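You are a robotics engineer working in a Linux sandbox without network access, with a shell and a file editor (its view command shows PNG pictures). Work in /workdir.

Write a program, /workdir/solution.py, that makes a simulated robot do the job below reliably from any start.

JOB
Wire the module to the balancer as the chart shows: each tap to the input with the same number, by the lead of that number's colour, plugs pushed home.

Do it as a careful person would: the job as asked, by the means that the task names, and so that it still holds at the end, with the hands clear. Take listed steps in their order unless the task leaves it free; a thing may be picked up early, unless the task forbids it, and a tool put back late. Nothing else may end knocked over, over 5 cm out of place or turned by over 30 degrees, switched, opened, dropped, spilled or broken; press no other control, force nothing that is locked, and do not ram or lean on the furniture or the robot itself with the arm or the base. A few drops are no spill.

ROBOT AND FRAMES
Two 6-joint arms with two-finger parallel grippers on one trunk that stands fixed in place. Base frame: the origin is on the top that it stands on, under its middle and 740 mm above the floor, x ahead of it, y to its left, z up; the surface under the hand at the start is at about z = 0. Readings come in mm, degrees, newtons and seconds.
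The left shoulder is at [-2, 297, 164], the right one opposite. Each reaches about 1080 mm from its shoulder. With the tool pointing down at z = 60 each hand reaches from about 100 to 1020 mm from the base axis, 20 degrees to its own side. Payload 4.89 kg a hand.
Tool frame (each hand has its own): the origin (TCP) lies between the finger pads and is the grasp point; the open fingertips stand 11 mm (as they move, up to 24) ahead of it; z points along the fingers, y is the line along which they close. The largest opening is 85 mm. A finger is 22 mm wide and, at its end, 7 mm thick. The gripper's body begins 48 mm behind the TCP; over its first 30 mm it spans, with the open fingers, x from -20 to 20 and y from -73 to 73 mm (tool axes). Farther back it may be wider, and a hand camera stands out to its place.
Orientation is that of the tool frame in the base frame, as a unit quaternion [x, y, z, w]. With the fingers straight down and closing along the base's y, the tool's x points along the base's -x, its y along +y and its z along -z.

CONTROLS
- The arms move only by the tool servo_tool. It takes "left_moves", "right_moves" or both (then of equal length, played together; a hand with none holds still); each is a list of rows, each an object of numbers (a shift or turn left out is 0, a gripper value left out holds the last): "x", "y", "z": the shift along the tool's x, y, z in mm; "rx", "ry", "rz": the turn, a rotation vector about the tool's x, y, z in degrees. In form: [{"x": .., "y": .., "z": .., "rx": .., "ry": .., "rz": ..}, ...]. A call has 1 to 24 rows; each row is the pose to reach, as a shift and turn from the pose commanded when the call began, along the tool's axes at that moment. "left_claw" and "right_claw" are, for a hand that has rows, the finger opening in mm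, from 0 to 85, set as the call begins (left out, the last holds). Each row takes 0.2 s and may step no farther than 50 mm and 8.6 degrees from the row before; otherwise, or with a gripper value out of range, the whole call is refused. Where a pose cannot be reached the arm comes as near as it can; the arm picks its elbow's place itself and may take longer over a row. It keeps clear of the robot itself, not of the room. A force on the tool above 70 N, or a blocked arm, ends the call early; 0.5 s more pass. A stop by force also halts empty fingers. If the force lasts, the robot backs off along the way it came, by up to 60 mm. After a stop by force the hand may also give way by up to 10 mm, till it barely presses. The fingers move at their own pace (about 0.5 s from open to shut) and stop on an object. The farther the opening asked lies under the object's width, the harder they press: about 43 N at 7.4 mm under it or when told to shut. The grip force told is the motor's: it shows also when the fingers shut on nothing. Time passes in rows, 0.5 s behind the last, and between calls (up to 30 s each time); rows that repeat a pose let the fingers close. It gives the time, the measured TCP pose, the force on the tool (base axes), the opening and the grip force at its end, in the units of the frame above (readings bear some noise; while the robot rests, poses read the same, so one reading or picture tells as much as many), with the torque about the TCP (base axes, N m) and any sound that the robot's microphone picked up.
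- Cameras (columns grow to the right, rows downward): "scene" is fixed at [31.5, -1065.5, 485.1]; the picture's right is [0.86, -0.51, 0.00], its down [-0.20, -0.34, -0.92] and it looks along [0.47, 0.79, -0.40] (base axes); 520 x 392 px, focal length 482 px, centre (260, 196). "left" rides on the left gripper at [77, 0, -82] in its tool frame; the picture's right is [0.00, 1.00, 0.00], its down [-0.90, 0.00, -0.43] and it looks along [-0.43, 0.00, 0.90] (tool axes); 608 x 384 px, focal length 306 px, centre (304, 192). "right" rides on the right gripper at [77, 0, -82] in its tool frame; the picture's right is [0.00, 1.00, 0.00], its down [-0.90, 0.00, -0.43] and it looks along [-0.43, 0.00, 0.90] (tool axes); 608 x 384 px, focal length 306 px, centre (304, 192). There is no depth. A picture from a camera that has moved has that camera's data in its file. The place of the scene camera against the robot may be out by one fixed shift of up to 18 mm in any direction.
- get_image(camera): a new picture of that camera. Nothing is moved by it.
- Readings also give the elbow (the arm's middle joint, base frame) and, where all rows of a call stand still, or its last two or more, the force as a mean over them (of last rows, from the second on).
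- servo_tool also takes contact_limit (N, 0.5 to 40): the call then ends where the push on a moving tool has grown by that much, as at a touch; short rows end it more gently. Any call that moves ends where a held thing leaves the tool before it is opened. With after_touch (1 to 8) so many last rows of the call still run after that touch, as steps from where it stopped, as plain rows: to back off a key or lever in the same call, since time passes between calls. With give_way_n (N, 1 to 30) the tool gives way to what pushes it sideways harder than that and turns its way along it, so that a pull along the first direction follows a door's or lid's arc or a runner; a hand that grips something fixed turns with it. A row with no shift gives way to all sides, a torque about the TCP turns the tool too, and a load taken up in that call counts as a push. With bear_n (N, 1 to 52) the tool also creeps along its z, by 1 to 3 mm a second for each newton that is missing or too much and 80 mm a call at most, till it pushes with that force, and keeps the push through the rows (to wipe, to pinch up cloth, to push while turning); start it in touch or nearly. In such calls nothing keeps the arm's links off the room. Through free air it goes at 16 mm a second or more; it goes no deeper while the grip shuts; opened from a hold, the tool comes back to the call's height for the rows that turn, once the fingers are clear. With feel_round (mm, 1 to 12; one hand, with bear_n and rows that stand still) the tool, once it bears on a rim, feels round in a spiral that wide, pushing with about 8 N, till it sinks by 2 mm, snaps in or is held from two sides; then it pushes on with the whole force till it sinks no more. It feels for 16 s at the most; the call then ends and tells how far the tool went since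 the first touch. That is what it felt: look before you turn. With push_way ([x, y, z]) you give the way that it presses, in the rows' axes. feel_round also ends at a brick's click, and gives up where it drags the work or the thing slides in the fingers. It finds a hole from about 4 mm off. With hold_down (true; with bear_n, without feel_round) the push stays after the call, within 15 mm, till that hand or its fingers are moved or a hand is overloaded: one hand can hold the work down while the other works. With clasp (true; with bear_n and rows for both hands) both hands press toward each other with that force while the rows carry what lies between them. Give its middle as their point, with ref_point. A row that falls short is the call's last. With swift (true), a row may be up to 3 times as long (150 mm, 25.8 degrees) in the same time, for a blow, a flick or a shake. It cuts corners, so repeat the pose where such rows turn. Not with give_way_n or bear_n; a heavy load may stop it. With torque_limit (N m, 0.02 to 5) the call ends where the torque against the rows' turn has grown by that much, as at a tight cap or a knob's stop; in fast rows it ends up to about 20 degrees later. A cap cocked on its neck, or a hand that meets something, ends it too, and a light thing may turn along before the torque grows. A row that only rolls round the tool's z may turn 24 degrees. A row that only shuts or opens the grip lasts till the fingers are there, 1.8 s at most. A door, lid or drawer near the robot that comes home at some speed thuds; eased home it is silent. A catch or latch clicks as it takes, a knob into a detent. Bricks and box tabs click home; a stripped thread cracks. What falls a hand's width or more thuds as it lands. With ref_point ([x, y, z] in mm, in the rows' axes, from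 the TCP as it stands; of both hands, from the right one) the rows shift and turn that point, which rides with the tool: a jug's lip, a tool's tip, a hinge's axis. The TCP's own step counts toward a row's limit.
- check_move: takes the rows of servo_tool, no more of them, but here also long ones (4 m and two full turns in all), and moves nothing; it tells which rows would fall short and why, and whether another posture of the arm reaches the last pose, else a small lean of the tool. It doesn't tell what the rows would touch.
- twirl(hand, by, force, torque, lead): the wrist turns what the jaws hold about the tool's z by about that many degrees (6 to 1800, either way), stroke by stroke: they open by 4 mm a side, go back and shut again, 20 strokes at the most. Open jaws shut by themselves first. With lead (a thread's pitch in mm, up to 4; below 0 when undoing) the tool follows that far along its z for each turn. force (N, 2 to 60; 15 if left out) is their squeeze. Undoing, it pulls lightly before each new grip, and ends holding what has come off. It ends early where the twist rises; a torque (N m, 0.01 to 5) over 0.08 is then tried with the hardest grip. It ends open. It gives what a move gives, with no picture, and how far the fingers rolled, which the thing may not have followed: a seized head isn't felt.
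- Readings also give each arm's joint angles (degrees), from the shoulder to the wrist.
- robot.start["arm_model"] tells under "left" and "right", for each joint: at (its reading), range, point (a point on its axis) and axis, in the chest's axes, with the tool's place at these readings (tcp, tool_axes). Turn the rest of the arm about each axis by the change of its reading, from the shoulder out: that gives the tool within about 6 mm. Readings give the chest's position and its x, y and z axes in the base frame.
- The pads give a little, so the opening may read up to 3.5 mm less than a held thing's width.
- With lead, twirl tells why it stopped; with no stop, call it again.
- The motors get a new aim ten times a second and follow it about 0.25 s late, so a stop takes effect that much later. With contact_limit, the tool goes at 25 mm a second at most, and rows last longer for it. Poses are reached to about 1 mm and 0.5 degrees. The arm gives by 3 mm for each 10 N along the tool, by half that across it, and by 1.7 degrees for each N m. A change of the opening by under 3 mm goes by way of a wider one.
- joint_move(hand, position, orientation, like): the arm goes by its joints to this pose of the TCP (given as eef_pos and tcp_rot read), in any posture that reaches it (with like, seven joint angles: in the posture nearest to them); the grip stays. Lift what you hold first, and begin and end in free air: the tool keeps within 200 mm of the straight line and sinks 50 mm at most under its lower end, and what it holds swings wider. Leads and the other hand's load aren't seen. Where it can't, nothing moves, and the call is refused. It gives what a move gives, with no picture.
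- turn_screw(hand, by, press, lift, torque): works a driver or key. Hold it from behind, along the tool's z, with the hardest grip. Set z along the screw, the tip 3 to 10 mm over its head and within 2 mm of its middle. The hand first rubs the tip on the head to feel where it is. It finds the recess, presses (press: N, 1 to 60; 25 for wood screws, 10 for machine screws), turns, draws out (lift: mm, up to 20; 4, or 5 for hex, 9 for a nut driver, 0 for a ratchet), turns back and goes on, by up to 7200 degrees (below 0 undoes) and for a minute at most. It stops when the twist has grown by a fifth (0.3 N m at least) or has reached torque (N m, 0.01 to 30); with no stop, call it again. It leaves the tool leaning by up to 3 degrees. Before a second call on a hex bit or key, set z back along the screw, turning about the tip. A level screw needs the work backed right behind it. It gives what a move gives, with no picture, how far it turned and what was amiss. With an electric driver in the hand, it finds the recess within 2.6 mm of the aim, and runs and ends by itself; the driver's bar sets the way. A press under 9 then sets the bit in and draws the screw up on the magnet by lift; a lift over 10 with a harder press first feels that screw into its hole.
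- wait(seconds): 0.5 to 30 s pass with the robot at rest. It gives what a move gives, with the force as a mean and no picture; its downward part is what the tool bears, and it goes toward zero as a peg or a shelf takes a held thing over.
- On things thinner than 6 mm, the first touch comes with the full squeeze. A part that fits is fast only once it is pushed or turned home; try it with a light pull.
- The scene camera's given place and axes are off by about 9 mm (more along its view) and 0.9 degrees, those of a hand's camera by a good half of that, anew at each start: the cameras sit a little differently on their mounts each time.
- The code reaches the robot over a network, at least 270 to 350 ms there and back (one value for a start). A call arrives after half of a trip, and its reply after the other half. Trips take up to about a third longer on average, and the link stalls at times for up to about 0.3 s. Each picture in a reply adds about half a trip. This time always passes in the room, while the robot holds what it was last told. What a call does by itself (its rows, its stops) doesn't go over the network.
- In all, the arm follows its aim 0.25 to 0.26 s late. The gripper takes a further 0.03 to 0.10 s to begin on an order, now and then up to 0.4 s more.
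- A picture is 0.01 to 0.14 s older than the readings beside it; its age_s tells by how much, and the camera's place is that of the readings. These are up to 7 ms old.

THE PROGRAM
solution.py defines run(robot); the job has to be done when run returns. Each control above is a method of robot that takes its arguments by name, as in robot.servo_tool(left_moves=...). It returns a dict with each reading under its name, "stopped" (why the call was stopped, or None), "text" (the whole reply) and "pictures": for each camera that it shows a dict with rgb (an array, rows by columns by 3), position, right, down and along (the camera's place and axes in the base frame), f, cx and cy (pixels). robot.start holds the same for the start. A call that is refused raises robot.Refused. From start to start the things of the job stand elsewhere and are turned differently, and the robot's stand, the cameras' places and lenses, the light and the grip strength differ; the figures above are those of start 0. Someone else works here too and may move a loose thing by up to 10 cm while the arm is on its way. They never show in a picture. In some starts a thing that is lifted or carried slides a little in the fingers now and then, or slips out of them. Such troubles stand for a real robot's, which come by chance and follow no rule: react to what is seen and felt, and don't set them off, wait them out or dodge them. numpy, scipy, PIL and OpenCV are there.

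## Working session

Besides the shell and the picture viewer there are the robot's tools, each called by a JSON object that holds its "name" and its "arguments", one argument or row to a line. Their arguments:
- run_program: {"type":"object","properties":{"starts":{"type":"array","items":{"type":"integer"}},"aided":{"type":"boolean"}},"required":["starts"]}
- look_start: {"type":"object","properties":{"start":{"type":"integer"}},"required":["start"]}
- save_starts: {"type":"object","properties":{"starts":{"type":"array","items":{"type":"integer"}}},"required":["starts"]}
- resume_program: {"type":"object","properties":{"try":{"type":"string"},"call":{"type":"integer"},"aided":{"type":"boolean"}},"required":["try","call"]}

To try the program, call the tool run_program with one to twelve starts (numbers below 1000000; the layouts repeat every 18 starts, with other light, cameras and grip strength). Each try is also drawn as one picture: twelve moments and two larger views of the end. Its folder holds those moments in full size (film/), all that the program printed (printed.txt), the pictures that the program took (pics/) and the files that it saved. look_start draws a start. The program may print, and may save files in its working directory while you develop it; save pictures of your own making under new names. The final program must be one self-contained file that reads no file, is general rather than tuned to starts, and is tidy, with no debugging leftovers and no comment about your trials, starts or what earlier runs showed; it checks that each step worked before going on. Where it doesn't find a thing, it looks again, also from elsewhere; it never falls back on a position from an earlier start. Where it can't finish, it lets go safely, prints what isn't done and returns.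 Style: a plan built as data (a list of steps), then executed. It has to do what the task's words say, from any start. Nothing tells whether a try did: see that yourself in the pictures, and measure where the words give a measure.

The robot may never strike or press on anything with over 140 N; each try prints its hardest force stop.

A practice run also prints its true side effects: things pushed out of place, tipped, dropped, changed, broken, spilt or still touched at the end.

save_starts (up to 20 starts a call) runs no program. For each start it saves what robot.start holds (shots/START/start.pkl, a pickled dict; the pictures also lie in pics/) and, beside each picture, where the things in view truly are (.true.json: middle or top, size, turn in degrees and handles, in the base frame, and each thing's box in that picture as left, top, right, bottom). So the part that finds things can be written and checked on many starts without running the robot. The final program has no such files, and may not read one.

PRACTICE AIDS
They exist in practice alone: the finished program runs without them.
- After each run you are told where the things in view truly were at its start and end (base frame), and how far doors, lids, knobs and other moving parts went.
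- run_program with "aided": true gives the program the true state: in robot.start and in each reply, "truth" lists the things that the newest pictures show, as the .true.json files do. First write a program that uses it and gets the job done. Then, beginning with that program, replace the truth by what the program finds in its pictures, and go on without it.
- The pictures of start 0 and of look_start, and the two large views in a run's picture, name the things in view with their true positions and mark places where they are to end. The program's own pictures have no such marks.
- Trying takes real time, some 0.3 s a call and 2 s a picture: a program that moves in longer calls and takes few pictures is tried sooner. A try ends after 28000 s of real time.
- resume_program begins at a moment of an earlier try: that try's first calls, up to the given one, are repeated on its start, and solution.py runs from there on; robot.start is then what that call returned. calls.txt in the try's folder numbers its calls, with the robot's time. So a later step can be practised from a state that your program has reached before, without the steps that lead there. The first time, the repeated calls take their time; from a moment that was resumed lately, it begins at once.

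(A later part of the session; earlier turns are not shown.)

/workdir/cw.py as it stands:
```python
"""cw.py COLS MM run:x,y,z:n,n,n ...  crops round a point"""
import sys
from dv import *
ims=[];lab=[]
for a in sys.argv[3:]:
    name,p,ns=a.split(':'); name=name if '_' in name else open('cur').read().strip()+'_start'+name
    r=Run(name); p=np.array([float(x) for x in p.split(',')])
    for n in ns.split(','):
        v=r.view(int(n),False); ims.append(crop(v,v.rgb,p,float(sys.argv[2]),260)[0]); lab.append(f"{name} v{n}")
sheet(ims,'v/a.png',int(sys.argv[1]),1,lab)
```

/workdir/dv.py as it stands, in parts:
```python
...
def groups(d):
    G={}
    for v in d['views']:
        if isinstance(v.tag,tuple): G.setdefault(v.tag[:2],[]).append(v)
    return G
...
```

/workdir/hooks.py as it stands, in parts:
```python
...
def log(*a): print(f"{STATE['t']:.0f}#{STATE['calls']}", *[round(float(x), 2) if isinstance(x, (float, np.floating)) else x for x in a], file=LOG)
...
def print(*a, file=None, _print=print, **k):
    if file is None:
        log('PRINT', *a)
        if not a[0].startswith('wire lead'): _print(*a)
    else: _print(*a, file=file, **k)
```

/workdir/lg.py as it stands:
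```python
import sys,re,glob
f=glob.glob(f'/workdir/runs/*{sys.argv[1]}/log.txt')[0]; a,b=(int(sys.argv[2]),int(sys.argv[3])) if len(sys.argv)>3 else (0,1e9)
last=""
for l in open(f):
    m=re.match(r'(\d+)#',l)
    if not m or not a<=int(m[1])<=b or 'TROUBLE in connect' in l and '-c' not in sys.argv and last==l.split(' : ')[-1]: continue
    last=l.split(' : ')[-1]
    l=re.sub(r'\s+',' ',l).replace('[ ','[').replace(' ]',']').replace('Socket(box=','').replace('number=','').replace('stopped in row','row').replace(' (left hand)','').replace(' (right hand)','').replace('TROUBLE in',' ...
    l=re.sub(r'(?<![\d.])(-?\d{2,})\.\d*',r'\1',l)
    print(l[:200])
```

```bash
cd /workdir; F='noway|study|light|connect $|!! |lift|hand_over|receive|gauge True|row [5-8]: LIMIT|held .* pin'; python3 lg.py 034_start67 380 1330 | grep -v -E "$F" | cut -c1-140; grep -E "heard: .*(pop|thud)" runs/034_start*/log.txt | cut -c10-150
```

```text
388#191 insert module, 1) 
407#197 held brown top [48, 49] q 0.72 tip [-0.7 -0.7 -0.] deg 1.72 te [-0.4 -0.1 -0.7] 
421#203 pushed -0.01 snap 1 F 1.3 boot 126 winding 50 view 
424#205 locate ===== brown [balancer] stuck None pinched False 
440#216 fit brown [52, 53, 54] [423 372 5.7] q 0.72 lead 0.07 pin z 0.03 boot z -0.01 root 41 te [-0. -0.8 1.] 
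440#216 seize body left merit -9.05 open 25 slant 0.72 wound -23 -24 anchor [449 85 116] 
453#222 put_down [555 324 3.] 
470#226 locate ===== brown [balancer] stuck None pinched False 
484#237 fit brown [57, 58, 59] [556 321 7.6] q 0.76 lead 0.05 pin z 0.05 boot z 0.32 root 47 te [0.1 -0.3 -0.] 
484#237 seize pin left merit 2.46 open 17 slant 0.0 wound -11 4 anchor [449 85 116] 
529#256 insert balancer, 1) 
558#262 held brown top [62, 63] q 0.37 tip [0.2 -0. 0.9] deg 0.28 te [-0.1 -0.8 -1.4] 
563#263 . l [-16 -66 518] F [-0.3, -0.6, -0.6] w 85 left hand out of reach, approached as far as the arm can: row 9 (row 9: the arm would me
583#274 pushed 2.8 snap 1 F 3.7 boot 55 winding 52 view 64 
588#275 . r [275 77 153] F [-0.2, -0.4, 0.2] w 12 heard: pop 
606#280 held brown top [65, 66] q 0.56 tip [1.8 -0.1 -1.5] deg 0.25 te [-0.1 0.1 -0.5] 
626#284 . r [284 77 106] F [0.3, -2.0, 0.7] w 12 row 4: LIMIT 
634#290 pushed 2.9 snap 1 F 4.6 boot 124 winding 122 view 67 
638#291 . r [274 78 153] F [0.5, -0.2, -0.4] w 12 heard: pop 
652#296 held brown top [68, 69] q 0.39 tip [-1.2 0.6 -1.9] deg 1.28 te [-0.4 -0.9 -1.3] 
658#298 . r [285 77 106] F [0.0, 0.3, 0.4] w 12 row 4: LIMIT 
665#303 pushed 3.0 snap 1 F 5.8 boot -19 winding -21 view 70 
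669#304 . r [276 77 153] F [0.5, -0.4, 0.1] w 12 heard: pop 
687#309 . l [23 -36 183] F [0.4, 0.3, -0.8] w 85 left hand out of reach, approached as far as the arm can: row 2 (row 2: the arm would meet 
692#312 held brown top [71, 72] q 0.26 tip [0.5 -0.3 -1.8] deg 1.6 te [0.8 0.6 -1.9] 
701#315 . r [286 78 106] F [-0.6, 0.0, 0.9] w 13 row 4: LIMIT 
709#321 pushed 2.79 snap 0 F 3.1 boot 55 winding 53 view 73 
726#327 held brown top [74, 75] q 0.47 tip [0. 0.5 -0.7] deg 1.37 te [-0.6 -0.7 -0.9] 
739#334 pushed 2.3 snap 1 F 7.2 boot -165 winding 193 view 76 
743#336 locate ===== red [module, balancer] stuck None pinched False 
762#348 fit red [79, 80, 81] [549 189 6.4] q 0.9 lead 0.09 pin z 0.0 boot z -0.02 root 40 te [-0.8 -0.7 0.6] 
762#348 seize pin right merit -1.27 open 17 slant 12 wound -37 -48  
813#369 insert module, 2) 
838#376 held red top [84, 85] q 0.43 tip [-0.3 -0.6 -0.1] deg 0.7 te [0. -0.3 -0.8] 
859#384 pushed 0.31 snap 1 F -0.9 boot 126 winding -2 view 
861#386 locate ===== red [balancer] stuck None pinched False 
878#397 fit red [88, 89, 90] [321 212 7.2] q 0.85 lead 0.1 pin z 0.02 boot z 0.34 root 46 te [-0.2 -1.4 0.6] 
878#397 seize pin left merit -5.22 open 11 slant 12 wound 10 -21 anchor [450 54 116] 
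886#399 . l [311 177 75] F [-0.5, -2.9, 0.2] w 11 heard: pop 
888#400 . l [307 179 58] F [-2.5, -5.7, 3.7] w 12 row 1: LIMIT 
889#401 . l [307 179 56] F [-2.8, -4.3, 4.3] w 12 row 1: LIMIT 
892#403 PRINT wire lead 3: the fingers met something on the way in 
892#403 locate ===== red [balancer] stuck None pinched False 
898#407 module False [0. 0. 0.] 
898#407 find_module_again 
900#409 label 93 [-22 29 5.] 
911#416 fit red [94, 95, 96] [321 212 7.3] q 0.8 lead 0.06 pin z 0.02 boot z 0.2 root 47 te [-0.2 -1.1 0.5] 
911#416 seize lead left merit -10 open 19 slant 0.0 wound 22 -22 anchor [424 83 116] 
926#421 put_down [375 288 3.] 
929#422 . l [395 205 186] F [1.5, -4.0, -2.6] w 1.8 row 2: LIMIT 
929#422 put_down [375 288 3.] 
938#423 . l [385 283 157] F [0.1, -0.2, 0.0] w 1.8 heard: pop 
948#427 PRINT wire lead 3: the left hand was stopped on its way 
948#427 locate ===== red [balancer] stuck None pinched False 
953#431 module False [0. 0. 0.] 
953#431 find_module_again 
956#433 label 99 [-4.1 18 -1.] 
965#440 fit red [100, 101, 102] [415 200 48] q 0.41 lead 0.12 pin z 0.92 boot z -0.3 root 43 
968#442 fit red [100, 101, 102, 103] [391 204 7.6] q 0.64 lead 0.05 pin z 0.07 boot z 1.0 root 72 te [-0.2 -0.5 -0.2] 
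968#442 seize lead left merit -6.5 open 19 slant 0.0 wound -60 0 anchor [421 101 116] 
983#449 put_down [555 248 3.] 
1006#453 locate ===== red [balancer] stuck None pinched False 
1022#464 fit red [106, 107, 108] [592 203 8.5] q 0.77 lead 0.07 pin z 0.04 boot z 0.44 root 78 te [-0.2 0.1 -0.9] 
1022#464 seize lead left merit -6.84 open 19 slant 0.0 wound -84 10 anchor [420 101 116] 
1037#470 put_down [611 272 3.] 
1050#474 locate ===== red [balancer] stuck None pinched False 
1065#485 fit red [111, 112, 113] [603 236 6.8] q 0.81 lead 0.07 pin z 0.04 boot z 0.17 root 83 te [-0.4 -0.1 0.8] 
1065#485 seize pin left merit -17 open 17 slant 0.0 wound -64 4 anchor [421 101 116] 
1107#498 put_down [403 344 3.] 
1119#501 . l [440 345 37] F [0.1, -0.1, 0.3] w 3.2 row 14: LIMIT 
1122#503 PRINT wire lead 3: the plug is not seen in the hand 
1122#503 locate ===== red [balancer] stuck None pinched False 
1146#520 fit red [121, 122, 123] [405 216 6.3] q 0.94 lead 0.08 pin z 0.03 boot z 0.13 root 35 te [-0.5 -0.6 0.4] 
1146#520 seize body left merit -7.58 open 25 slant 7.53 wound 150 -62 anchor [421 101 116] 
1153#522 . l [397 222 48] F [-0.3, -0.2, 1.7] w 25 row 1: LIMIT 
1156#524 PRINT wire lead 3: the fingers met something on the way in 
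1156#524 locate ===== red [balancer] stuck None pinched False 
1170#535 fit red [126, 127, 128] [405 216 6.2] q 0.93 lead 0.07 pin z 0.03 boot z 0.12 root 35 te [-0.5 -0.4 0.5] 
1170#535 seize body left merit -7.49 open 25 slant 7.09 wound 152 -63 anchor [420 101 116] 
1185#542 put_down [555 308 3.] 
1208#546 locate ===== red [balancer] stuck None pinched False 
1224#557 fit red [131, 132, 133] [554 306 7.1] q 0.85 lead 0.06 pin z 0.0 boot z 0.17 root 60 te [-0.8 -1.3 -0.1] 
1224#557 seize pin left merit 2.56 open 17 slant 0.0 wound 143 -70 anchor [420 101 116] 
1268#578 insert balancer, 2) 
1295#584 held red top [136, 137] q 0.46 tip [-0.6 -0.2 -0.1] deg 1.02 te [-0.4 -0.7 -1.4] 
1306#587 . r [284 47 104] F [0.2, -0.5, 1.2] w 12 row 4: LIMIT 
1314#592 pushed 0.2 snap 1 F 0.7 boot 55 winding 34 view 
1316#594 locate ===== orange [module, balancer] stuck None pinched False 
start55/log.txt:1842#888    . l [ 225.6 -127.4  148.1] F [-0.1, -0.2, -0.3] w 12.6 heard: pop
start55/log.txt:1922#924    . r [ 427.8 -320.5   76.7] F [-0.1, -0.5, -0.1] w 22.0 heard: thud stopped in row 9 (right hand): the held thing 
start55/log.txt:2373#1157    . r [ 430.5 -324.3   60.5] F [0.4, 0.0, -0.1] w 40.1 heard: thud stopped in row 8 (right hand): the held thing l
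start56/log.txt:2582#1149    . l [ 453.8 -248.4  200. ] F [0.3, 0.0, -0.5] w 12.5 heard: pop
start57/log.txt:638#305    . l [357.9 188.8 209.5] F [0.2, -0.3, -1.3] w 2.9 heard: pop stopped in row 1 (left hand): LIMIT
start57/log.txt:2374#1107    . r [ 252.  -262.2   63.2] F [0.3, -0.3, 0.0] w 39.9 heard: thud stopped in row 7 (right hand): the held thing l
start57/log.txt:2461#1154    . r [ 533.9 -215.5   34.3] F [2.0, 0.9, 5.5] w 22.3 heard: thud
start57/log.txt:2790#1308    . r [ 220.1 -278.    74.7] F [0.1, 0.4, 0.2] w 0.1 heard: thud stopped in row 5 (right hand): the held thing lef
start59/log.txt:1167#549    . l [ 211.4 -264.1   67.8] F [0.7, -0.2, 0.4] w 22.0 heard: thud stopped in row 7 (left hand): the held thing lef
start59/log.txt:1614#773    . r [ 373.4 -216.8  182.1] F [0.2, 0.3, -0.8] w 21.9 heard: thud
start59/log.txt:2066#991    . l [226.5  35.2 151.7] F [0.3, 0.3, 0.0] w 13.0 heard: pop
start59/log.txt:2096#1006    . l [228.   31.4 150.6] F [-1.0, -1.4, -0.1] w 12.7 heard: pop
start59/log.txt:2850#1412    . l [226.4  32.8 122.4] F [0.6, 0.1, -0.6] w 12.9 heard: pop
start59/log.txt:2892#1432    . l [226.9  31.8 151.3] F [0.5, 0.8, 0.4] w 12.9 heard: pop
start59/log.txt:2956#1461    . l [227.5  33.4 151.8] F [0.6, -0.3, -0.3] w 12.9 heard: pop
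start59/log.txt:2995#1479    . l [225.7  30.4 152.2] F [0.6, 0.0, 0.2] w 12.7 heard: pop
start64/log.txt:978#455    . l [401.8 -27.7 194.4] F [-1.0, -0.2, -0.4] w 13.1 heard: pop
start64/log.txt:3192#1516    . r [354.6 124.1 101.7] F [-0.2, -0.9, -0.4] w 2.1 heard: pop
start65/log.txt:1938#913    . l [442.3  -0.6 197.2] F [0.0, 0.3, 0.5] w 12.9 heard: pop
start65/log.txt:1996#941    . l [440.9  -0.1 198.4] F [-0.5, -0.2, -0.4] w 12.8 heard: pop
start67/log.txt:154#80    . l [473.7 257.2 131.9] F [0.6, -0.3, -0.2] w 4.0 heard: thud
start67/log.txt:588#275    . r [275.4  77.8 153.6] F [-0.2, -0.4, 0.2] w 12.9 heard: pop
start67/log.txt:638#291    . r [274.2  78.3 153.5] F [0.5, -0.2, -0.4] w 12.7 heard: pop
start67/log.txt:669#304    . r [276.1  77.4 153.1] F [0.5, -0.4, 0.1] w 12.6 heard: pop
start67/log.txt:886#399    . l [311.1 177.9  75.7] F [-0.5, -2.9, 0.2] w 11.6 heard: pop
start67/log.txt:938#423    . l [385.7 283.3 157.3] F [0.1, -0.2, 0.0] w 1.8 heard: pop
start67/log.txt:2246#1023    . r [ 373.3 -245.2   99.4] F [0.1, 0.3, 0.2] w 3.9 heard: pop
start67/log.txt:2413#1124    . l [431.3  10.1 164. ] F [-0.3, 0.2, 0.5] w 12.7 heard: pop
start69/log.txt:192#102    . l [269.4 129.4  88.7] F [7.9, -4.2, -3.9] w 0.3 heard: pop stopped in row 4 (left hand): the force on the tool p
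start69/log.txt:347#188    . l [   2.  -104.    99.3] F [0.3, 0.1, -0.2] w 84.8 heard: thud
start69/log.txt:1431#656    . l [241.7 208.8  76.1] F [0.1, -0.2, 0.3] w 3.8 heard: thud stopped in row 15 (left hand): the held thing left t
start71/log.txt:163#89    . l [422.3 206.3 129.9] F [0.3, -0.1, -0.6] w 22.3 heard: thud
start71/log.txt:916#439    . l [327.9 208.4 283.2] F [0.4, -1.0, -0.3] w 17.4 heard: thud, thud
start71/log.txt:1520#725    . l [225.6 -33.8 151.3] F [1.5, 0.1, -0.4] w 12.8 heard: pop
start71/log.txt:1562#743    . l [222.  -36.1 152.1] F [-0.5, -1.2, -0.8] w 13.0 heard: pop
```

```bash
cd /workdir; python3 - <<'E'
import re,glob
for f in sorted(glob.glob('runs/034_start*/log.txt')):
    for l in open(f):
        if ' insert Socket' in l: k=re.search(r"'(\w+)', number=(\d)",l).groups()
        m=re.search(r'held (\w+) top \[(\d+),? ?(\d*)',l)
        if m: h=m.groups()
        m=re.search(r'(\d+)#\d+ +pushed (\S+) snap (\d) F (\S+) boot (\S+) winding (\S+) view (\d+)',l)
        if m: print(f[14:16],m[1],k[0][:3],int(k[1])+1,*h,'h',m[2],'boot',m[5],'wind',m[6],'v',m[7])
E
```

```text
55 1838 bal 7 blue 191 192 h 6.56 boot -54 wind -40 v 193
56 2578 mod 6 green 282 283 h 1.3 boot -120 wind -24 v 284
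56 2608 mod 6 green 285 286 h 2.6 boot 164 wind -99 v 287
59 258 mod 2 brown 33 34 h 4.26 boot 124 wind 49 v 35
59 2019 bal 5 yellow 196 197 h 2.89 boot -54 wind 44 v 198
59 2062 bal 5 yellow 199 200 h 2.62 boot -125 wind -25 v 201
59 2093 bal 5 yellow 202 203 h 3.0 boot 165 wind -95 v 204
59 2124 bal 5 yellow 205 206 h 2.61 boot 20 wind 119 v 207
59 2164 bal 5 yellow 208 209 h 3.6 boot -54 wind 45 v 210
59 2888 bal 5 yellow 282 283 h 3.0 boot -54 wind -49 v 284
59 2922 bal 5 yellow 285 286 h 2.81 boot -124 wind -119 v 287
59 2952 bal 5 yellow 288 289 h 3.1 boot 20 wind 25 v 290
59 2991 bal 5 yellow 291 292 h 3.11 boot -54 wind -49 v 293
59 3021 bal 5 yellow 294 295 h 3.27 boot 165 wind -189 v 296
61 1023 mod 3 red 106 107 h 4.05 boot 125 wind -55 v 108
61 1050 mod 3 red 109 110 h 11.5 boot 54 wind -125 v 111
61 1082 mod 3 red 112 113 h 2.5 boot 54 wind -125 v 114
64 970 mod 4 orange 88 89 h 1.4 boot 112 wind -67 v 90
65 1934 mod 5 yellow 204 205 h 3.5 boot -126 wind 47 v 206
65 1963 mod 5 yellow 207 208 h 2.89 boot -56 wind 117 v 209
65 1992 mod 5 yellow 210 211 h 2.8 boot 158 wind -27 v 212
67 583 bal 2 brown 62 63 h 2.8 boot 55 wind 52 v 64
67 634 bal 2 brown 65 66 h 2.9 boot 124 wind 122 v 67
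67 665 bal 2 brown 68 69 h 3.0 boot -19 wind -21 v 70
67 709 bal 2 brown 71 72 h 2.79 boot 55 wind 53 v 73
67 739 bal 2 brown 74 75 h 2.3 boot -165 wind 193 v 76
71 455 bal 2 brown 50 51 h 5.51 boot 55 wind -33 v 52
71 493 bal 2 brown 53 54 h 3.5 boot 55 wind -33 v 55
71 534 bal 2 brown 56 57 h 4.8 boot -19 wind -108 v 58
71 577 bal 2 brown 59 60 h 3.83 boot 55 wind -33 v 61
71 641 bal 2 brown 62 63 h 3.11 boot -124 wind -213 v 64
71 1172 bal 3 red 118 119 h 3.3 boot 55 wind 63 v 120
71 1206 bal 3 red 121 122 h 4.7 boot -19 wind -11 v 123
71 1257 bal 3 red 124 125 h 5.8 boot 125 wind 133 v 126
71 1307 bal 3 red 127 128 h 5.62 boot 124 wind 133 v 129
71 1354 bal 3 red 130 131 h 6.2 boot 125 wind 133 v 132
71 1445 bal 4 orange 139 140 h 3.31 boot 55 wind 22 v 141
71 1479 bal 4 orange 142 143 h 3.3 boot -19 wind -51 v 144
71 1516 bal 4 orange 145 146 h 2.7 boot -124 wind -157 v 147
71 1558 bal 4 orange 148 149 h 2.61 boot 55 wind 22 v 150
71 1597 bal 4 orange 151 152 h 2.41 boot 164 wind -227 v 153
```

```bash
cd /workdir; python3 cw.py 6 60 59:225,35,60:196,197,198,199,200,202 59:225,35,60:282,283,284,285,286,289 67:275,77,60:62,63,64,65,66,69 71:225,28,60:50,51,52,53,54,57 71:225,-3,60:118,119,120,121,122,125
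```

```text
(no output)
```

View /workdir/v/a.png

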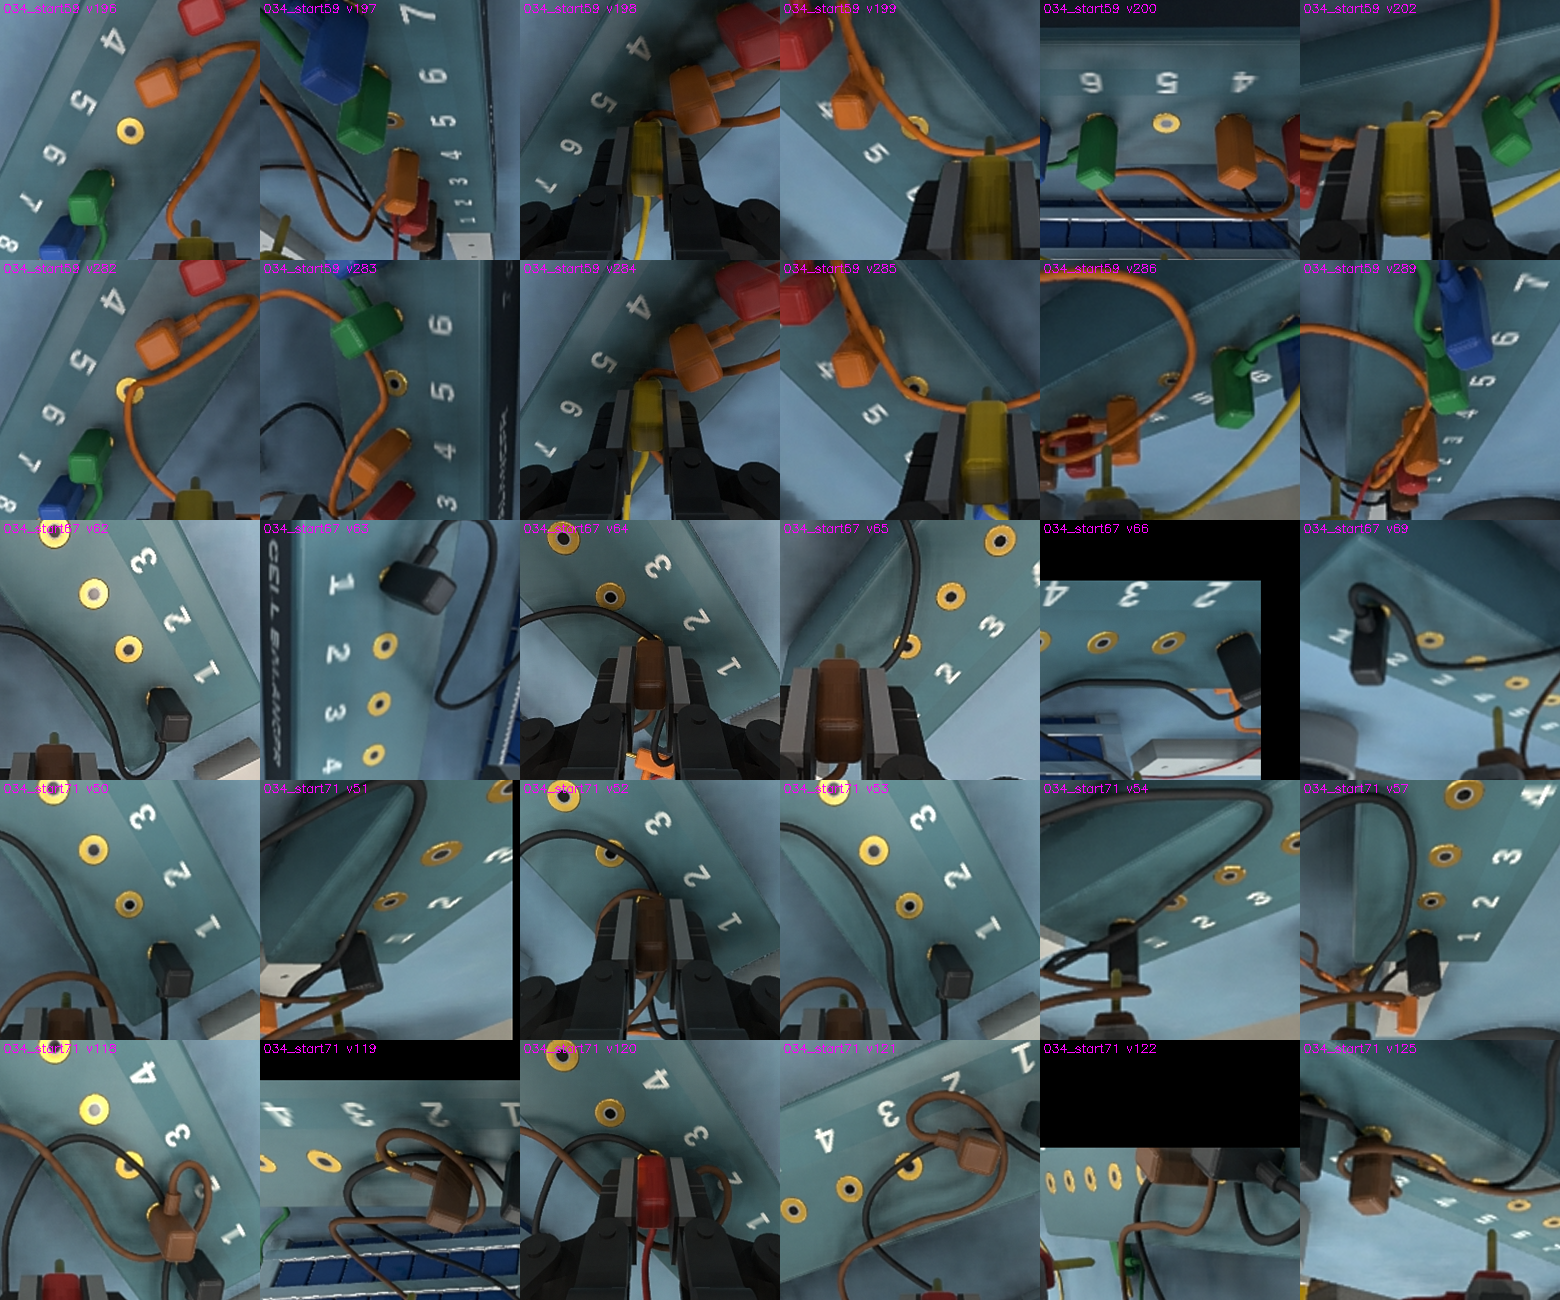

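```bash
cd /workdir
cat src/p2_rig.py
```

```text
# ---------------------------------------------------------------- moving

STEP_MM, STEP_DEGREES = 46.0, 8.3
SWIFT_MM, SWIFT_DEGREES = 75.0, 17.0
LEASH, CARRY_LIMIT = 335.0, 9.0
PARKING = {hand: [pose([x, SIDE[hand] * y, z], DOWN) for x, y, z in
                  ((400, 370, 380), (400, 520, 380), (430, 220, 400), (370, 380, 580), (330, 660, 560), (200, 200, 580),
                   (130, 760, 480))]
           for hand in HANDS}
Load = namedtuple("Load", "clearance anchor leash")


def straight(A, B, step=STEP_MM):
    """Poses on the straight line from A (left out) to B."""
    count = int(max(distance(A[:3, 3], B[:3, 3]) / step, angle_between(A, B) / STEP_DEGREES)) + 1
    swing = Rotation.from_matrix(A[:3, :3].T @ B[:3, :3]).as_rotvec()
    return [pose(A[:3, 3] + t * (B[:3, 3] - A[:3, 3]), A[:3, :3] @ Rotation.from_rotvec(t * swing).as_matrix())
            for t in np.arange(1, count + 1) / count]


def sweep(a, b):
    """Roughly how far the hand moves between two sets of joint angles."""
    return np.linalg.norm((a - b) * JOINT_SWEEP, axis=-1)


def joint_line(a, b, step=22.0):
    return np.linspace(a, b, int(sweep(a, b) / step) + 2)[1:]


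def joint_path(hand, a, b, step, degrees):
    """Poses of the tool, at most so far apart, as the joints turn evenly from a (left out) to b."""
    poses = place_tool(hand, np.linspace(a, b, 21))
    longest = max(np.linalg.norm(np.diff(poses[:, :3, 3], axis=0), axis=1).max() / step,
                  angle_between(poses[1:], poses[:-1]).max() / degrees)
    return list(place_tool(hand, np.linspace(a, b, int(20 * longest) + 2)[1:]))


def explore(start, goal, allowed, patience, random):
    """Joint angles that lead from start to goal in allowed lines, found by growing a tree from each; or None."""
    trees = [[[start]], [[goal]]]
    for count in range(patience):
        branches, own = {}, count % 2
        target = trees[own][random.integers(len(trees[own]))][-1]
        target = target + random.normal(size=6) * random.choice([25, 60, 130, 260]) / JOINT_SWEEP
        for k in (own, 1 - own):
            branch = trees[k][sweep(np.array([branch[-1] for branch in trees[k]]), target).argmin()]
            line = joint_line(branch[-1], target)
            free = np.cumprod(allowed(line)).sum()
            if free == len(line) or free > 2:
                target = line[-1] if free == len(line) else line[free - 2]
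                branches[k] = branch + [target]
                trees[k].append(branches[k])
            if k not in branches:
                break
        else:
            if free == len(line):
                stops = branches[0] + branches[1][-2::-1]
                kept = [0]
                while kept[-1] < len(stops) - 1:
                    kept.append(next(k for k in range(len(stops) - 1, 0, -1)
                                     if k == kept[-1] + 1 or allowed(joint_line(stops[kept[-1]], stops[k])).all()))
                return [stops[k] for k in kept]
    return None


class Rig:
    """The two arms: their readings, and moves that keep clear of the room and of each other."""

    def __init__(self, robot):
        self.robot = robot
        self.solids, self.loose, self.aside, self.loads, self.mat = [], [], {}, {}, {}
        self.at, self.opening, self.squeeze, self.force = {}, {}, {}, {}
        self.stopped, self.random = None, np.random.default_rng(0)
        self.mount = {hand: (np.eye(4), np.zeros(3)) for hand in HANDS}
        self.read(robot.start)
        self.aim = dict(self.at)

    def read(self, reply):
        self.time = reply["t"]
        for hand in HANDS:
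            axes = Rotation.from_quat(reply[hand + "_tcp_rot"]).as_matrix()
            self.at[hand] = pose(reply[hand + "_eef_pos"] + self.mount[hand][1], axes)
            self.opening[hand], self.squeeze[hand] = reply[hand + "_grip_width"], reply[hand + "_grip_force"]
            self.force[hand] = np.array(reply[hand + "_wrist_force"])

    def adopt(self, mounts):
        """Take over each camera's place on its hand and each arm's shift against the bench."""
        for hand in HANDS:
            change = mounts[hand][1] - self.mount[hand][1]
            self.at[hand], self.aim[hand] = shifted(self.at[hand], change), shifted(self.aim[hand], change)
        self.mount = mounts

    def picture(self, hand):
        return View(hand, self.robot.get_image(camera=hand)["pictures"][hand], self)

    def play(self, paths, claws=None, **options):
        """Run the hands along their lists of poses.  True if they came to the ends."""
        count = max(len(path) for path in paths.values())
        paths = {hand: list(path) + [path[-1]] * (count - len(path)) for hand, path in paths.items()}
        arguments = {hand + "_claw": float(opening) for hand, opening in (claws or {}).items()}
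        first = 0
        while first < count:
            last = first + 1
            while last < min(count, first + 24) and all(
                    angle_between(self.aim[hand], path[last]) < 165 for hand, path in paths.items()):
                last += 1
            for hand, path in paths.items():
                arguments[hand + "_moves"] = [self.row(inverse(self.aim[hand]) @ T) for T in path[first:last]]
            try:
                reply = self.robot.servo_tool(**arguments, **options)
            except self.robot.Refused as refusal:
                raise Trouble(f"a move was refused: {refusal}")
            self.read(reply)
            self.stopped = reply["stopped"]
            arrived = self.stopped is None
            for hand, path in paths.items():
                at, goal = self.at[hand], path[last - 1]
                off = max(distance(at[:3, 3], goal[:3, 3]) - 0.5 * np.linalg.norm(self.force[hand]), 3 * angle_between(at, goal))
                arrived &= off < 14
                if self.stopped and angle_between(self.aim[hand], goal) < 1 and angle_between(at, goal) < 2:
                    self.aim[hand] = pose(at[:3, 3], goal[:3, :3])
                else:
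                    short = off > 4 or f"{hand} hand out of reach" in reply["text"]
                    self.aim[hand] = at if self.stopped or short or "bear_n" in options else goal
            if not arrived:
                return False
            arguments, first = {}, last
        return True

    @staticmethod
    def row(T):
        values = np.concatenate([T[:3, 3], Rotation.from_matrix(T[:3, :3]).as_rotvec(degrees=True)])
        return dict(zip(("x", "y", "z", "rx", "ry", "rz"), map(float, values)))

    def line(self, hand, goal, step=STEP_MM, **options):
        return self.play({hand: straight(self.aim[hand], goal, step)}, **options)

    def settle(self, hand, goal, tolerance, limit):
        """Go to the goal and nudge the hand till its readings agree.  False if it touched something."""
        if not self.line(hand, goal, contact_limit=limit):
            return False
        for _ in range(5):
            error = carry(goal, [0, 0, 35]) - carry(self.at[hand], [0, 0, 35])
            if np.linalg.norm(error - 0.6 * goal[:3, 2] * (error @ goal[:3, 2])) < tolerance:
                break
            if not self.line(hand, shifted(self.aim[hand], 0.65 * error), contact_limit=limit):
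                return False
        return True

    def claw(self, hand, opening):
        self.play({hand: [self.aim[hand]]}, {hand: opening})
        return self.opening[hand]

    def furnish(self, solids, loose):
        """Take note of what the arms must not touch, and of the spaces where loose leads and plugs may be."""
        self.solids, self.loose = solids, loose
        for hand in HANDS:
            parked = [posture(hand, T, 85) for T in PARKING[hand][3:6]]
            self.aside[hand] = [arm for arm in parked if room_gap(arm, solids, 8)[0] > 0]

    def gap(self, hand, poses, opening, margin=8.0, other=None):
        """For each pose, the room to spare; the other arm stands as given, or else makes way as best it can."""
        own = posture(hand, poses, opening)
        apart = np.max([arms_gap(own, arm) for arm in ([other] if other else self.aside[OTHER[hand]])], axis=0)
        return np.min([room_gap(own, self.solids, margin), self_gap(own), apart, own.slack], axis=0)

    def headroom(self, hand, poses, opening):
        """For each pose, how far the hand is above the space where loose leads and plugs may be."""
        own = posture(hand, poses, opening)
        return np.min([(space.gap(own.hand) - own.radii).min(axis=1) for space in self.loose], axis=0)

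    def standing(self, hand):
        return posture(hand, self.aim[hand], self.opening[hand])

    def corridor(self, hand, goal, opening):
        """A test of joint angles on the way to the goal: clear of all things, above the loose leads except at
        the ends, and within reach of a held lead's other end."""
        other, load = self.standing(OTHER[hand]), self.loads.get(hand, Load(0.0, None, 0.0))
        ends = np.array([self.aim[hand], goal])
        end_joints, end_headroom = solve_arm(hand, ends)[0], self.headroom(hand, ends, opening)
        cramped = min(self.gap(hand, ends[0], opening, -2, other)[0] - 1.5, 0)

        def allowed(joints):
            poses, away = place_tool(hand, joints), sweep(joints[:, None], end_joints)
            good = self.gap(hand, poses, opening, np.minimum(0.1 * away.min(axis=1) - 2, 8), other) >= cramped * (away[:, 0] < 200)
            aside = np.linalg.norm(poses[:, None, :2, 3] - ends[:, :2, 3], axis=2)
            good &= self.headroom(hand, poses, opening) > np.minimum((end_headroom + 1.5 * aside - 12).min(axis=1), load.clearance - 6)
            if load.anchor is not None:
                leash = max(load.leash, distance(ends[0, :3, 3], load.anchor) + 15)
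                good &= np.linalg.norm(poses[:, :3, 3] - load.anchor, axis=1) < leash
            return good

        return allowed

    def route(self, hand, goal, opening, patience):
        """A clear path to the goal: up, across and down if that will do, or else any that can be found."""
        allowed, clearance = self.corridor(hand, goal, opening), self.loads[hand].clearance if hand in self.loads else 0
        first, last = solve_arm(hand, [self.aim[hand], goal])[0]
        if not allowed(last[None])[0] or distance(place_tool(hand, last[None])[0], goal) > 0.1:
            return None
        ends = []
        for T in (self.aim[hand], goal):
            raised = [shifted(T, UP * by) for by in range(0, 260, 10)]
            ends.append(raised[np.argmax(self.headroom(hand, raised, opening) > clearance + 2)])
        top = max(T[2, 3] for T in ends)
        for way in [ends] + [[shifted(T, UP * (top + rise - T[2, 3])) for T in ends] for rise in (0, 30, 80)]:
            stops = [first, *solve_arm(hand, way)[0], last]
            if allowed(np.vstack([joint_line(a, b) for a, b in itertools.pairwise(stops)])).all():
                break
        else:
            stops = explore(first, last, allowed, patience, self.random)
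        if stops is None:
            return None
        steps = (STEP_MM, STEP_DEGREES) if hand in self.loads else (SWIFT_MM, SWIFT_DEGREES)
        legs = [joint_path(hand, a, b, *steps) for a, b in itertools.pairwise(stops) if sweep(a, b) > 0.01] or [[goal]]
        return [T for leg in legs for T in leg + leg[-1:] * (hand not in self.loads)]

    def go(self, hand, goal, patience, claw=None):
        """Go to the goal if there is a route: swiftly with an empty hand, feeling for a caught lead with a full one."""
        early = claw is not None and claw < self.opening[hand] + 2
        path = self.route(hand, goal, claw if early else self.opening[hand], patience)
        if path is None:
            return False
        manner = {"contact_limit": CARRY_LIMIT} if hand in self.loads else {"swift": True}
        arrived = self.play({hand: path}, {hand: claw} if early else None, **manner)
        if self.stopped:
            raise Trouble(f"the {hand} hand was stopped on its way")
        if arrived and claw is not None and not early:
            self.claw(hand, claw)
        return arrived

    def travel(self, hand, goal, claw=None):
        """Take the hand to the goal; the other hand, if it is empty, makes way."""
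        other = OTHER[hand]
        fixed = self.standing(other) if other in self.loads else None
        if self.gap(hand, goal, self.opening[hand] if claw is None else claw, -2, fixed)[0] > 0:
            for patience in (0, 100, 250):
                if patience > 100 and not self.loads:
                    self.park(hand, [self.aim[other]])
                if patience and fixed is None:
                    line = joint_line(*solve_arm(hand, [self.aim[hand], goal])[0], 120)
                    self.park(other, [*place_tool(hand, line), shifted(goal, UP * 80)])
                if self.go(hand, goal, patience, claw):
                    return
        raise NoWay(f"the {hand} hand finds no clear way")

    def park(self, hand, wanted):
        """Take an empty hand well away from the poses that are wanted for the other one."""
        other = posture(OTHER[hand], wanted, 85)
        places = [self.aim[hand]] + [T for T in PARKING[hand] if self.gap(hand, T, 85)[0] > 0]
        merit = np.array([min(arms_gap(posture(hand, T, 85), other).min(), 120)
                          - 0.04 * distance(T[:3, 3], self.aim[hand][:3, 3]) for T in places])
        for k in itertools.takewhile(lambda k: k > 0, np.argsort(-merit)[:4]):
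            if self.go(hand, places[k], 80):
                return
```

```bash
cd /workdir; sed -n 1,276p src/p5_bench.py
```

```text
# ---------------------------------------------------------------- the bench

CHART_WIDTH, CHART_LEAN, STRIPE_PITCH = 423.0, 30.0, 49.0
LABEL_BEHIND, LABEL_SIZE = 45.0, (23.0, 200.0)
Socket = namedtuple("Socket", "box number")


def on_floor(place):
    return pose([place[0], place[1], 0], turn(UP, np.degrees(place[2])))


def hands_for(point):
    """Both hands, first the one that is better placed to work at this point."""
    return sorted(HANDS, key=lambda hand: abs(distance(point[:2], SHOULDER[:2] * [1, -SIDE[hand]]) - 470))


class Bench:
    """What stands on the bench, and the pictures that tell of it."""

    def __init__(self, rig):
        self.rig = rig
        self.rows, self.tables, self.chart, self.plugged = {}, {}, None, {}
        unexplored = [Box(pose([450, 0, 60]), [500, 1400, 130]), Box(pose([800, 0, 120]), [300, 1000, 260])]
        rig.furnish(unexplored, unexplored)

    def look(self, hand, T=None):
        if T is not None:
            self.rig.travel(hand, T)
        view = self.rig.picture(hand)
        if self.tables:
            plugs = [Box(self.seated(socket), [18, 17, 32], (colour,)) for socket, colour in self.plugged.items()]
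            interpret(view, self.things() + plugs, self.tables[hand])
        return view

    def try_looks(self, hand, poses):
        """Pictures from those of the poses that the hand can get to."""
        views = []
        for T in poses:
            try:
                views.append(self.look(hand, T))
            except Trouble:
                continue
        return views

    def sockets(self, name):
        return socket_places(self.rows[name], SOCKET_TOP[name])

    def seated(self, socket, yaw=0.0, row=None):
        """The pose of a plug that is home in this socket; its boot is turned outward by the yaw from the other box."""
        row, front = self.rows[socket.box] if row is None else row, socket.box == "balancer"
        yaw = (yaw if front == (socket.number < 4) else -yaw) + np.degrees(row[2]) + 180 * front
        return pose(socket_places(row, SOCKET_TOP[socket.box])[socket.number] + UP * BODY[2], turn(UP, yaw) @ DOWN)

    def boot_has_room(self, socket, yaw):
        tip = carry(self.seated(socket, yaw), [24, 0, 0])
        return np.linalg.norm((self.sockets(socket.box) - tip)[:, :2], axis=1).min() > 17

    def strips(self):
        base = on_floor(self.rows["balancer"])
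        return [Box(base @ pose([x, y, 12]), [42, 168, 24]) for x in (-15, 205) for y in (-280, 280)]

    def holes(self):
        return np.vstack([carry(strip.T, [[0, y, 12] for y in (-63, -21, 21, 63)]) for strip in self.strips()])

    def things(self):
        """Boxes for all that stands on the bench."""
        module, base = on_floor(self.rows["module"]), on_floor(self.rows["balancer"])
        things = [Box(module @ pose([14, 0, 50]), [102, 256, 100], ("black", "yellow", "blue", "white")),
                  Box(base @ pose([-5, 0, 27.5]), [80, 278, 55], ("white",))]
        things += self.strips() + [Box(base @ pose([2, y, 2]), [22, 22, 5], ("white", "black")) for y in (-153, 153)]
        things += [Box(base @ pose([590, 0, 30]), [90, 2000, 60], COLOURS),
                   Box(base @ pose([200, 800, 0]), [2000, 80, 2], COLOURS)]
        if self.chart is not None:
            things += [Box(self.board() @ pose([0, 150, -20]), [CHART_WIDTH + 6, 306, 44], COLOURS),
                       Box(self.chart @ pose([110, 0, 5]), [190, CHART_WIDTH + 10, 10], COLOURS)]
        return things

    def board(self):
        """The chart's face: x to the reader's right, y up the board, from the middle of its lower edge."""
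        return self.chart @ pose(axes=turn([0, 1, 0], CHART_LEAN) @ frame([-1, 0, 0], np.array([0.0, -1.0, 0.0])))

    def furnish(self):
        module, base = on_floor(self.rows["module"]), on_floor(self.rows["balancer"])
        solids = self.things() + [Box(base @ pose([200, 885, 500]), [3000, 200, 1400])]
        if self.chart is None:
            solids.append(Box(base @ pose([430, 0, 130]), [280, 600, 260]))
        self.rig.furnish(solids, [Box(base, [3000, 3000, 100]), Box(base @ pose([95, 0, 0]), [290, 760, 140]),
                                  Box(base @ pose([50, 0, 0]), [200, 300, 240]),
                                  Box(module @ pose([-20, 0, 0]), [190, 290, 310])])

    def side_looks(self, side):
        x, y = self.rows["balancer"][:2]
        return [looking(np.array([x + dx, y + side * 290, 390]), lean) for dx, lean in ((70, 0), (260, 8))]

    def find_boxes(self):
        """Find both rows of sockets and calibrate the cameras on them."""
        rig, views = self.rig, []
        rig.travel("left", PARKING["left"][0])
        for eye in ([420, -20, 590], [380, -160, 520], [380, 120, 520]):
            views += self.try_looks("right", [looking(np.array(eye, float))])
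            self.rows = {name: find_row(views, name) for name in SOCKET_TOP}
            if all(row is not None for row in self.rows.values()):
                break
        else:
            raise Trouble("the module and the balancer were not found")
        self.furnish()
        middle = np.append((self.rows["module"][:2] + self.rows["balancer"][:2]) / 2, 0)
        for hand in HANDS[::-1]:
            side = SIDE[hand]
            poses = [looking(middle + [0, side * 110, 290], 18, -side * 90), looking(middle + [50, 0, 390]),
                     looking(middle + [0, -side * 70, 290], 22, side * 90), looking(middle + [-90, 0, 270], 25)]
            rig.park(OTHER[hand], poses)
            views += self.try_looks(hand, poses + self.side_looks(side))
        guesses = [{name: row + [dx, dy, 0] for name, row in self.rows.items()}
                   for dx, dy in ((0, 0), (0, -14), (0, 14), (-12, 0), (12, 0))]
        mounts, self.rows, share = max((calibrate(views, rows) for rows in guesses), key=lambda result: result[2])
        if share < 0.85:
            raise Trouble("the cameras could not be calibrated")
        rig.adopt(mounts)
        for hand in HANDS:
            rig.mat[hand] = np.median([view.mat for view in views if view.hand == hand], axis=0)
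            self.tables[hand] = paint_table(rig.mat[hand])
        self.furnish()

    def row_seen(self, view, box):
        """The row of sockets as the rings in this picture place it, or None if they are not near where they were."""
        row, places = self.rows[box], rings_on_level(view, SOCKET_TOP[box])[1]
        apart = np.linalg.norm(places[:, None] - self.sockets(box), axis=2)
        near = apart.min(axis=1) < 7
        if not near.any():
            return None
        return least_squares(lambda new: np.append((socket_places(new, SOCKET_TOP[box])[apart.argmin(axis=1)[near]] - places[near]),
                                                   20 * (new[2] - row[2])), row, loss="soft_l1", f_scale=0.4).x

    def label_seen(self, view):
        """The module's row of sockets as its yellow label in this picture places it, or None."""
        image = (view.rgb + 1.0) * MAT_PAINT / view.mat
        yellow = (image[..., 1] > 1.8 * image[..., 2]) & (image[..., 0] > 0.7) & (image[..., 0] < 1.45 * image[..., 1])
        yellow = cv2.morphologyEx(yellow.astype(np.uint8), cv2.MORPH_CLOSE, np.ones((9, 9), np.uint8))

        def best_fit(row, reach, cell):
            span = np.arange(-reach, reach + 1.0, cell)
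            grid = carry(on_floor(row), np.dstack(np.meshgrid(span, span, SOCKET_TOP["module"])))
            pixels = view.project(grid + on_floor(row)[:3, 0] * LABEL_BEHIND)
            shown = (view.sample(yellow, pixels) * view.inside(pixels)).astype(np.float32)
            size = tuple(int(length / cell) | 1 for length in LABEL_SIZE)
            cover = cv2.blur(cv2.blur(shown, size, borderType=cv2.BORDER_CONSTANT), (3, 3))
            return cover.max(), *grid.reshape(-1, 3)[cover.argmax(), :2], row[2]

        row = self.rows["module"]
        for yaws, reach, cell in ((range(-36, 37, 3), 240, 3), (np.arange(-2, 2.1, 0.5), 115, 1)):
            cover, *row = max(best_fit(np.add(row, [0, 0, np.radians(yaw)]), reach, cell) for yaw in yaws)
        return np.array(row) if cover > 0.85 else None

    def find_module_again(self):
        """Look whether the module has been moved, and take note of where it is."""
        x, y = self.rows["module"][:2]
        free = [hand for hand in hands_for([x, y]) if hand not in self.rig.loads]
        for hand, (ahead, aside, lean) in itertools.product(free, ((50, 0, 0), (40, 110, 0), (110, 190, -8))):
            for view in self.try_looks(hand, [looking(np.array([x + ahead, y + SIDE[hand] * aside, 430]), lean)]):
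                row = self.label_seen(view)
                if row is not None:
                    if np.abs((row - self.rows["module"]) * [1, 1, 100]).max() > 4:
                        self.rows["module"] = row
                        self.keep_to_rings([view])
                    return

    def keep_to_rings(self, views):
        """Place the module anew by its rings.  False if the pictures show none where they were."""
        rows = [row for row in (self.row_seen(view, "module") for view in views) if row is not None]
        if rows:
            self.rows["module"] = rows[0]
        self.furnish()
        return bool(rows)

    def follow_module(self, views):
        if not self.keep_to_rings(views):
            self.find_module_again()

    def free_places(self, views, colour, here, load, hand, shunned):
        """Bare spots on the mat, not far from here, with room round them for the hands; the best first."""
        x, y = self.rows["balancer"][:2]
        grid = np.mgrid[-140:340:4, -640:640:4, 3:4].reshape(3, 120, 320).transpose(1, 2, 0) + [x, y, 0]
        others = [k for name, k in PAINT_INDEX.items() if name != colour]
        seen = np.array([view.sees(grid) for view in views])
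        covered = [view.sample(cv2.blur(view.shares[..., others].sum(axis=2, dtype=np.uint8), (3, 3)), view.project(grid)) > 150
                   for view in views]
        bare = seen.any(axis=0) & ~(seen & covered).any(axis=0)
        room = np.min([solid.gap(grid) * (1 if solid.corners()[:, 2].max() < 30 else 0.55) for solid in self.rig.solids], axis=0)
        merit = np.minimum(4 * ndimage.distance_transform_edt(bare), 45) + np.minimum(1.5 * room, 80)
        merit -= 0.06 * np.linalg.norm(grid - here, axis=2) + np.maximum(170 - np.abs(grid[..., 1] - y), 0)
        for place in shunned:
            merit -= 0.6 * np.maximum(60 - np.linalg.norm(grid - place, axis=2), 0)
        if load.anchor is not None:
            merit -= np.maximum(np.linalg.norm(grid - load.anchor, axis=2) - LEASH + 50, 0)
        for h in HANDS:
            reach = np.linalg.norm(grid[..., :2] - SHOULDER[:2] * [1, -SIDE[h]], axis=2)
            merit -= (200 if h == hand else 40) * (reach < 280) + (200 if h == hand else 10) * (reach > 780)
        for _ in range(12):
            place = grid.reshape(-1, 3)[merit.argmax()]
            merit[np.linalg.norm(grid - place, axis=2) < 45] = -np.inf
            yield place

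    def chart_place(self, view):
        """The pose of the middle of the chart's lower edge, from the corners of its white margin, or None."""
        image = (view.rgb + 1.0) * MAT_PAINT / view.mat
        plain = (np.abs(image[..., 0] / image[..., 2] - 1.02) < 0.14) & (image.sum(axis=2) > 2.4)
        plain = cv2.morphologyEx(plain.astype(np.uint8), cv2.MORPH_OPEN, np.ones((13, 13), np.uint8))
        places = view.on_level(np.argwhere(plain)[:, ::-1].astype(float), 0)
        ahead = places[:, :2] - self.rows["balancer"][:2]
        places = places[(ahead[:, 0] > 255) & (np.abs(ahead[:, 1]) < 420) & view.sees(places, -3)]
        if len(places) == 0:
            return None
        left, right = (places[np.argmin(places[:, 0] + k * places[:, 1])] for k in (-0.5, 0.5))
        if abs(distance(left, right) - CHART_WIDTH) > 14:
            return None
        return on_floor([*(left + right)[:2] / 2, np.arctan2(right[0] - left[0], left[1] - right[1])])

    def read_chart(self):
        """Find the chart and give the colours of its stripes, number 1 first."""
        x, y = self.rows["balancer"][:2]
        hand = "left" if y > 0 else "right"
        for shift, lean in (([200, 0, 480], 34), ([230, 60, 430], 34), ([230, -60, 430], 34), ([140, 0, 520], 38)):
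            for view in self.try_looks(hand, [looking(np.add([x, y, 0.0], shift), lean)]):
                self.chart = self.chart_place(view)
                if self.chart is None:
                    continue
                stripes = [[[(k - 3.5) * STRIPE_PITCH, up, 0] for up in range(122, 196, 4)] for k in range(8)]
                rgb = view.sample(view.rgb, view.project(carry(self.board(), np.array(stripes))))
                likely = paint_likelihoods(self.tables[hand], rgb)[..., :8] + 1e-9
                shares = (likely / likely.sum(axis=2, keepdims=True)).mean(axis=1)
                numbers, colours = linear_sum_assignment(-shares)
                if np.sort(shares[numbers, colours])[1] > 0.35:
                    self.furnish()
                    return [COLOURS[k] for k in colours]
        raise Trouble("the chart could not be read")

    def spots(self, views, colour, least=1):
        """Places where the pictures show a lump of this colour as thick as a plug, the surest first."""
        maps, lines = [], []
        for view in views:
            scale = view.f / max(view.eye[2] - 20, 100) * -view.T[2, 2]
            blurred = cv2.GaussianBlur(evidence(view, colour), (0, 0), 3.6 * scale)
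            peaks = (blurred > 0.1) & (blurred == ndimage.maximum_filter(blurred, int(14 * scale) | 1))
            pixels = np.argwhere(peaks)[np.argsort(-blurred[peaks])[:12], ::-1].astype(float)
            maps.append(blurred)
            lines += [view.on_level(pixels[:, None], np.arange(7.0, 125, 4)[:, None])]
        points = np.concatenate(lines)
        seen = np.array([view.sees(points, 8) for view in views])
        values = np.array([view.sample(blurred, view.project(points)) for view, blurred in zip(views, maps)])
        gaps = np.min([points[..., 2]] + [thing.gap(points) for thing in self.rig.solids], axis=0)
        scores = (values * seen).sum(axis=0) / (seen.sum(axis=0) + 0.4) - 0.001 * points[..., 2]
        scores[(gaps < 3) | (gaps > 36) | (seen.sum(axis=0) < min(len(views) - 1, least))] = -1
        scores[np.hypot(points[..., 0] - SHOULDER[0], np.abs(points[..., 1]) + SHOULDER[1]) < 84] = -1
        found = []
        for k in np.argsort(-scores.max(axis=1)):
            point, score = points[k, scores[k].argmax()], scores[k].max()
            if score > 0.12 and all(distance(point, other) > 26 for other, _ in found):
                found.append((point, score))
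        return found

    def standing_spots(self, views, colour):
        """Places where the pictures show a plug of this colour that stands in a hole of a strip."""
        found, maps = [], [cv2.blur(evidence(view, colour), (5, 5)) for view in views]
        for point in self.holes() + UP * BODY[2]:
            back = point + UP * BODY[2]
            showing = [view for view, own in zip(views, maps) if view.sees(back) and view.sample(own, view.project(back)) > -0.2]
            if showing:
                poses = np.array([pose(point, turn(UP, yaw) @ DOWN) for yaw in range(0, 360, 20)])
                score, ideal = np.sum([Patch(view, colour, point).score(poses, 1.1) for view in showing], axis=0)
                if (score / (ideal + 100)).max() > 0.28:
                    found.append(point)
        return found
```

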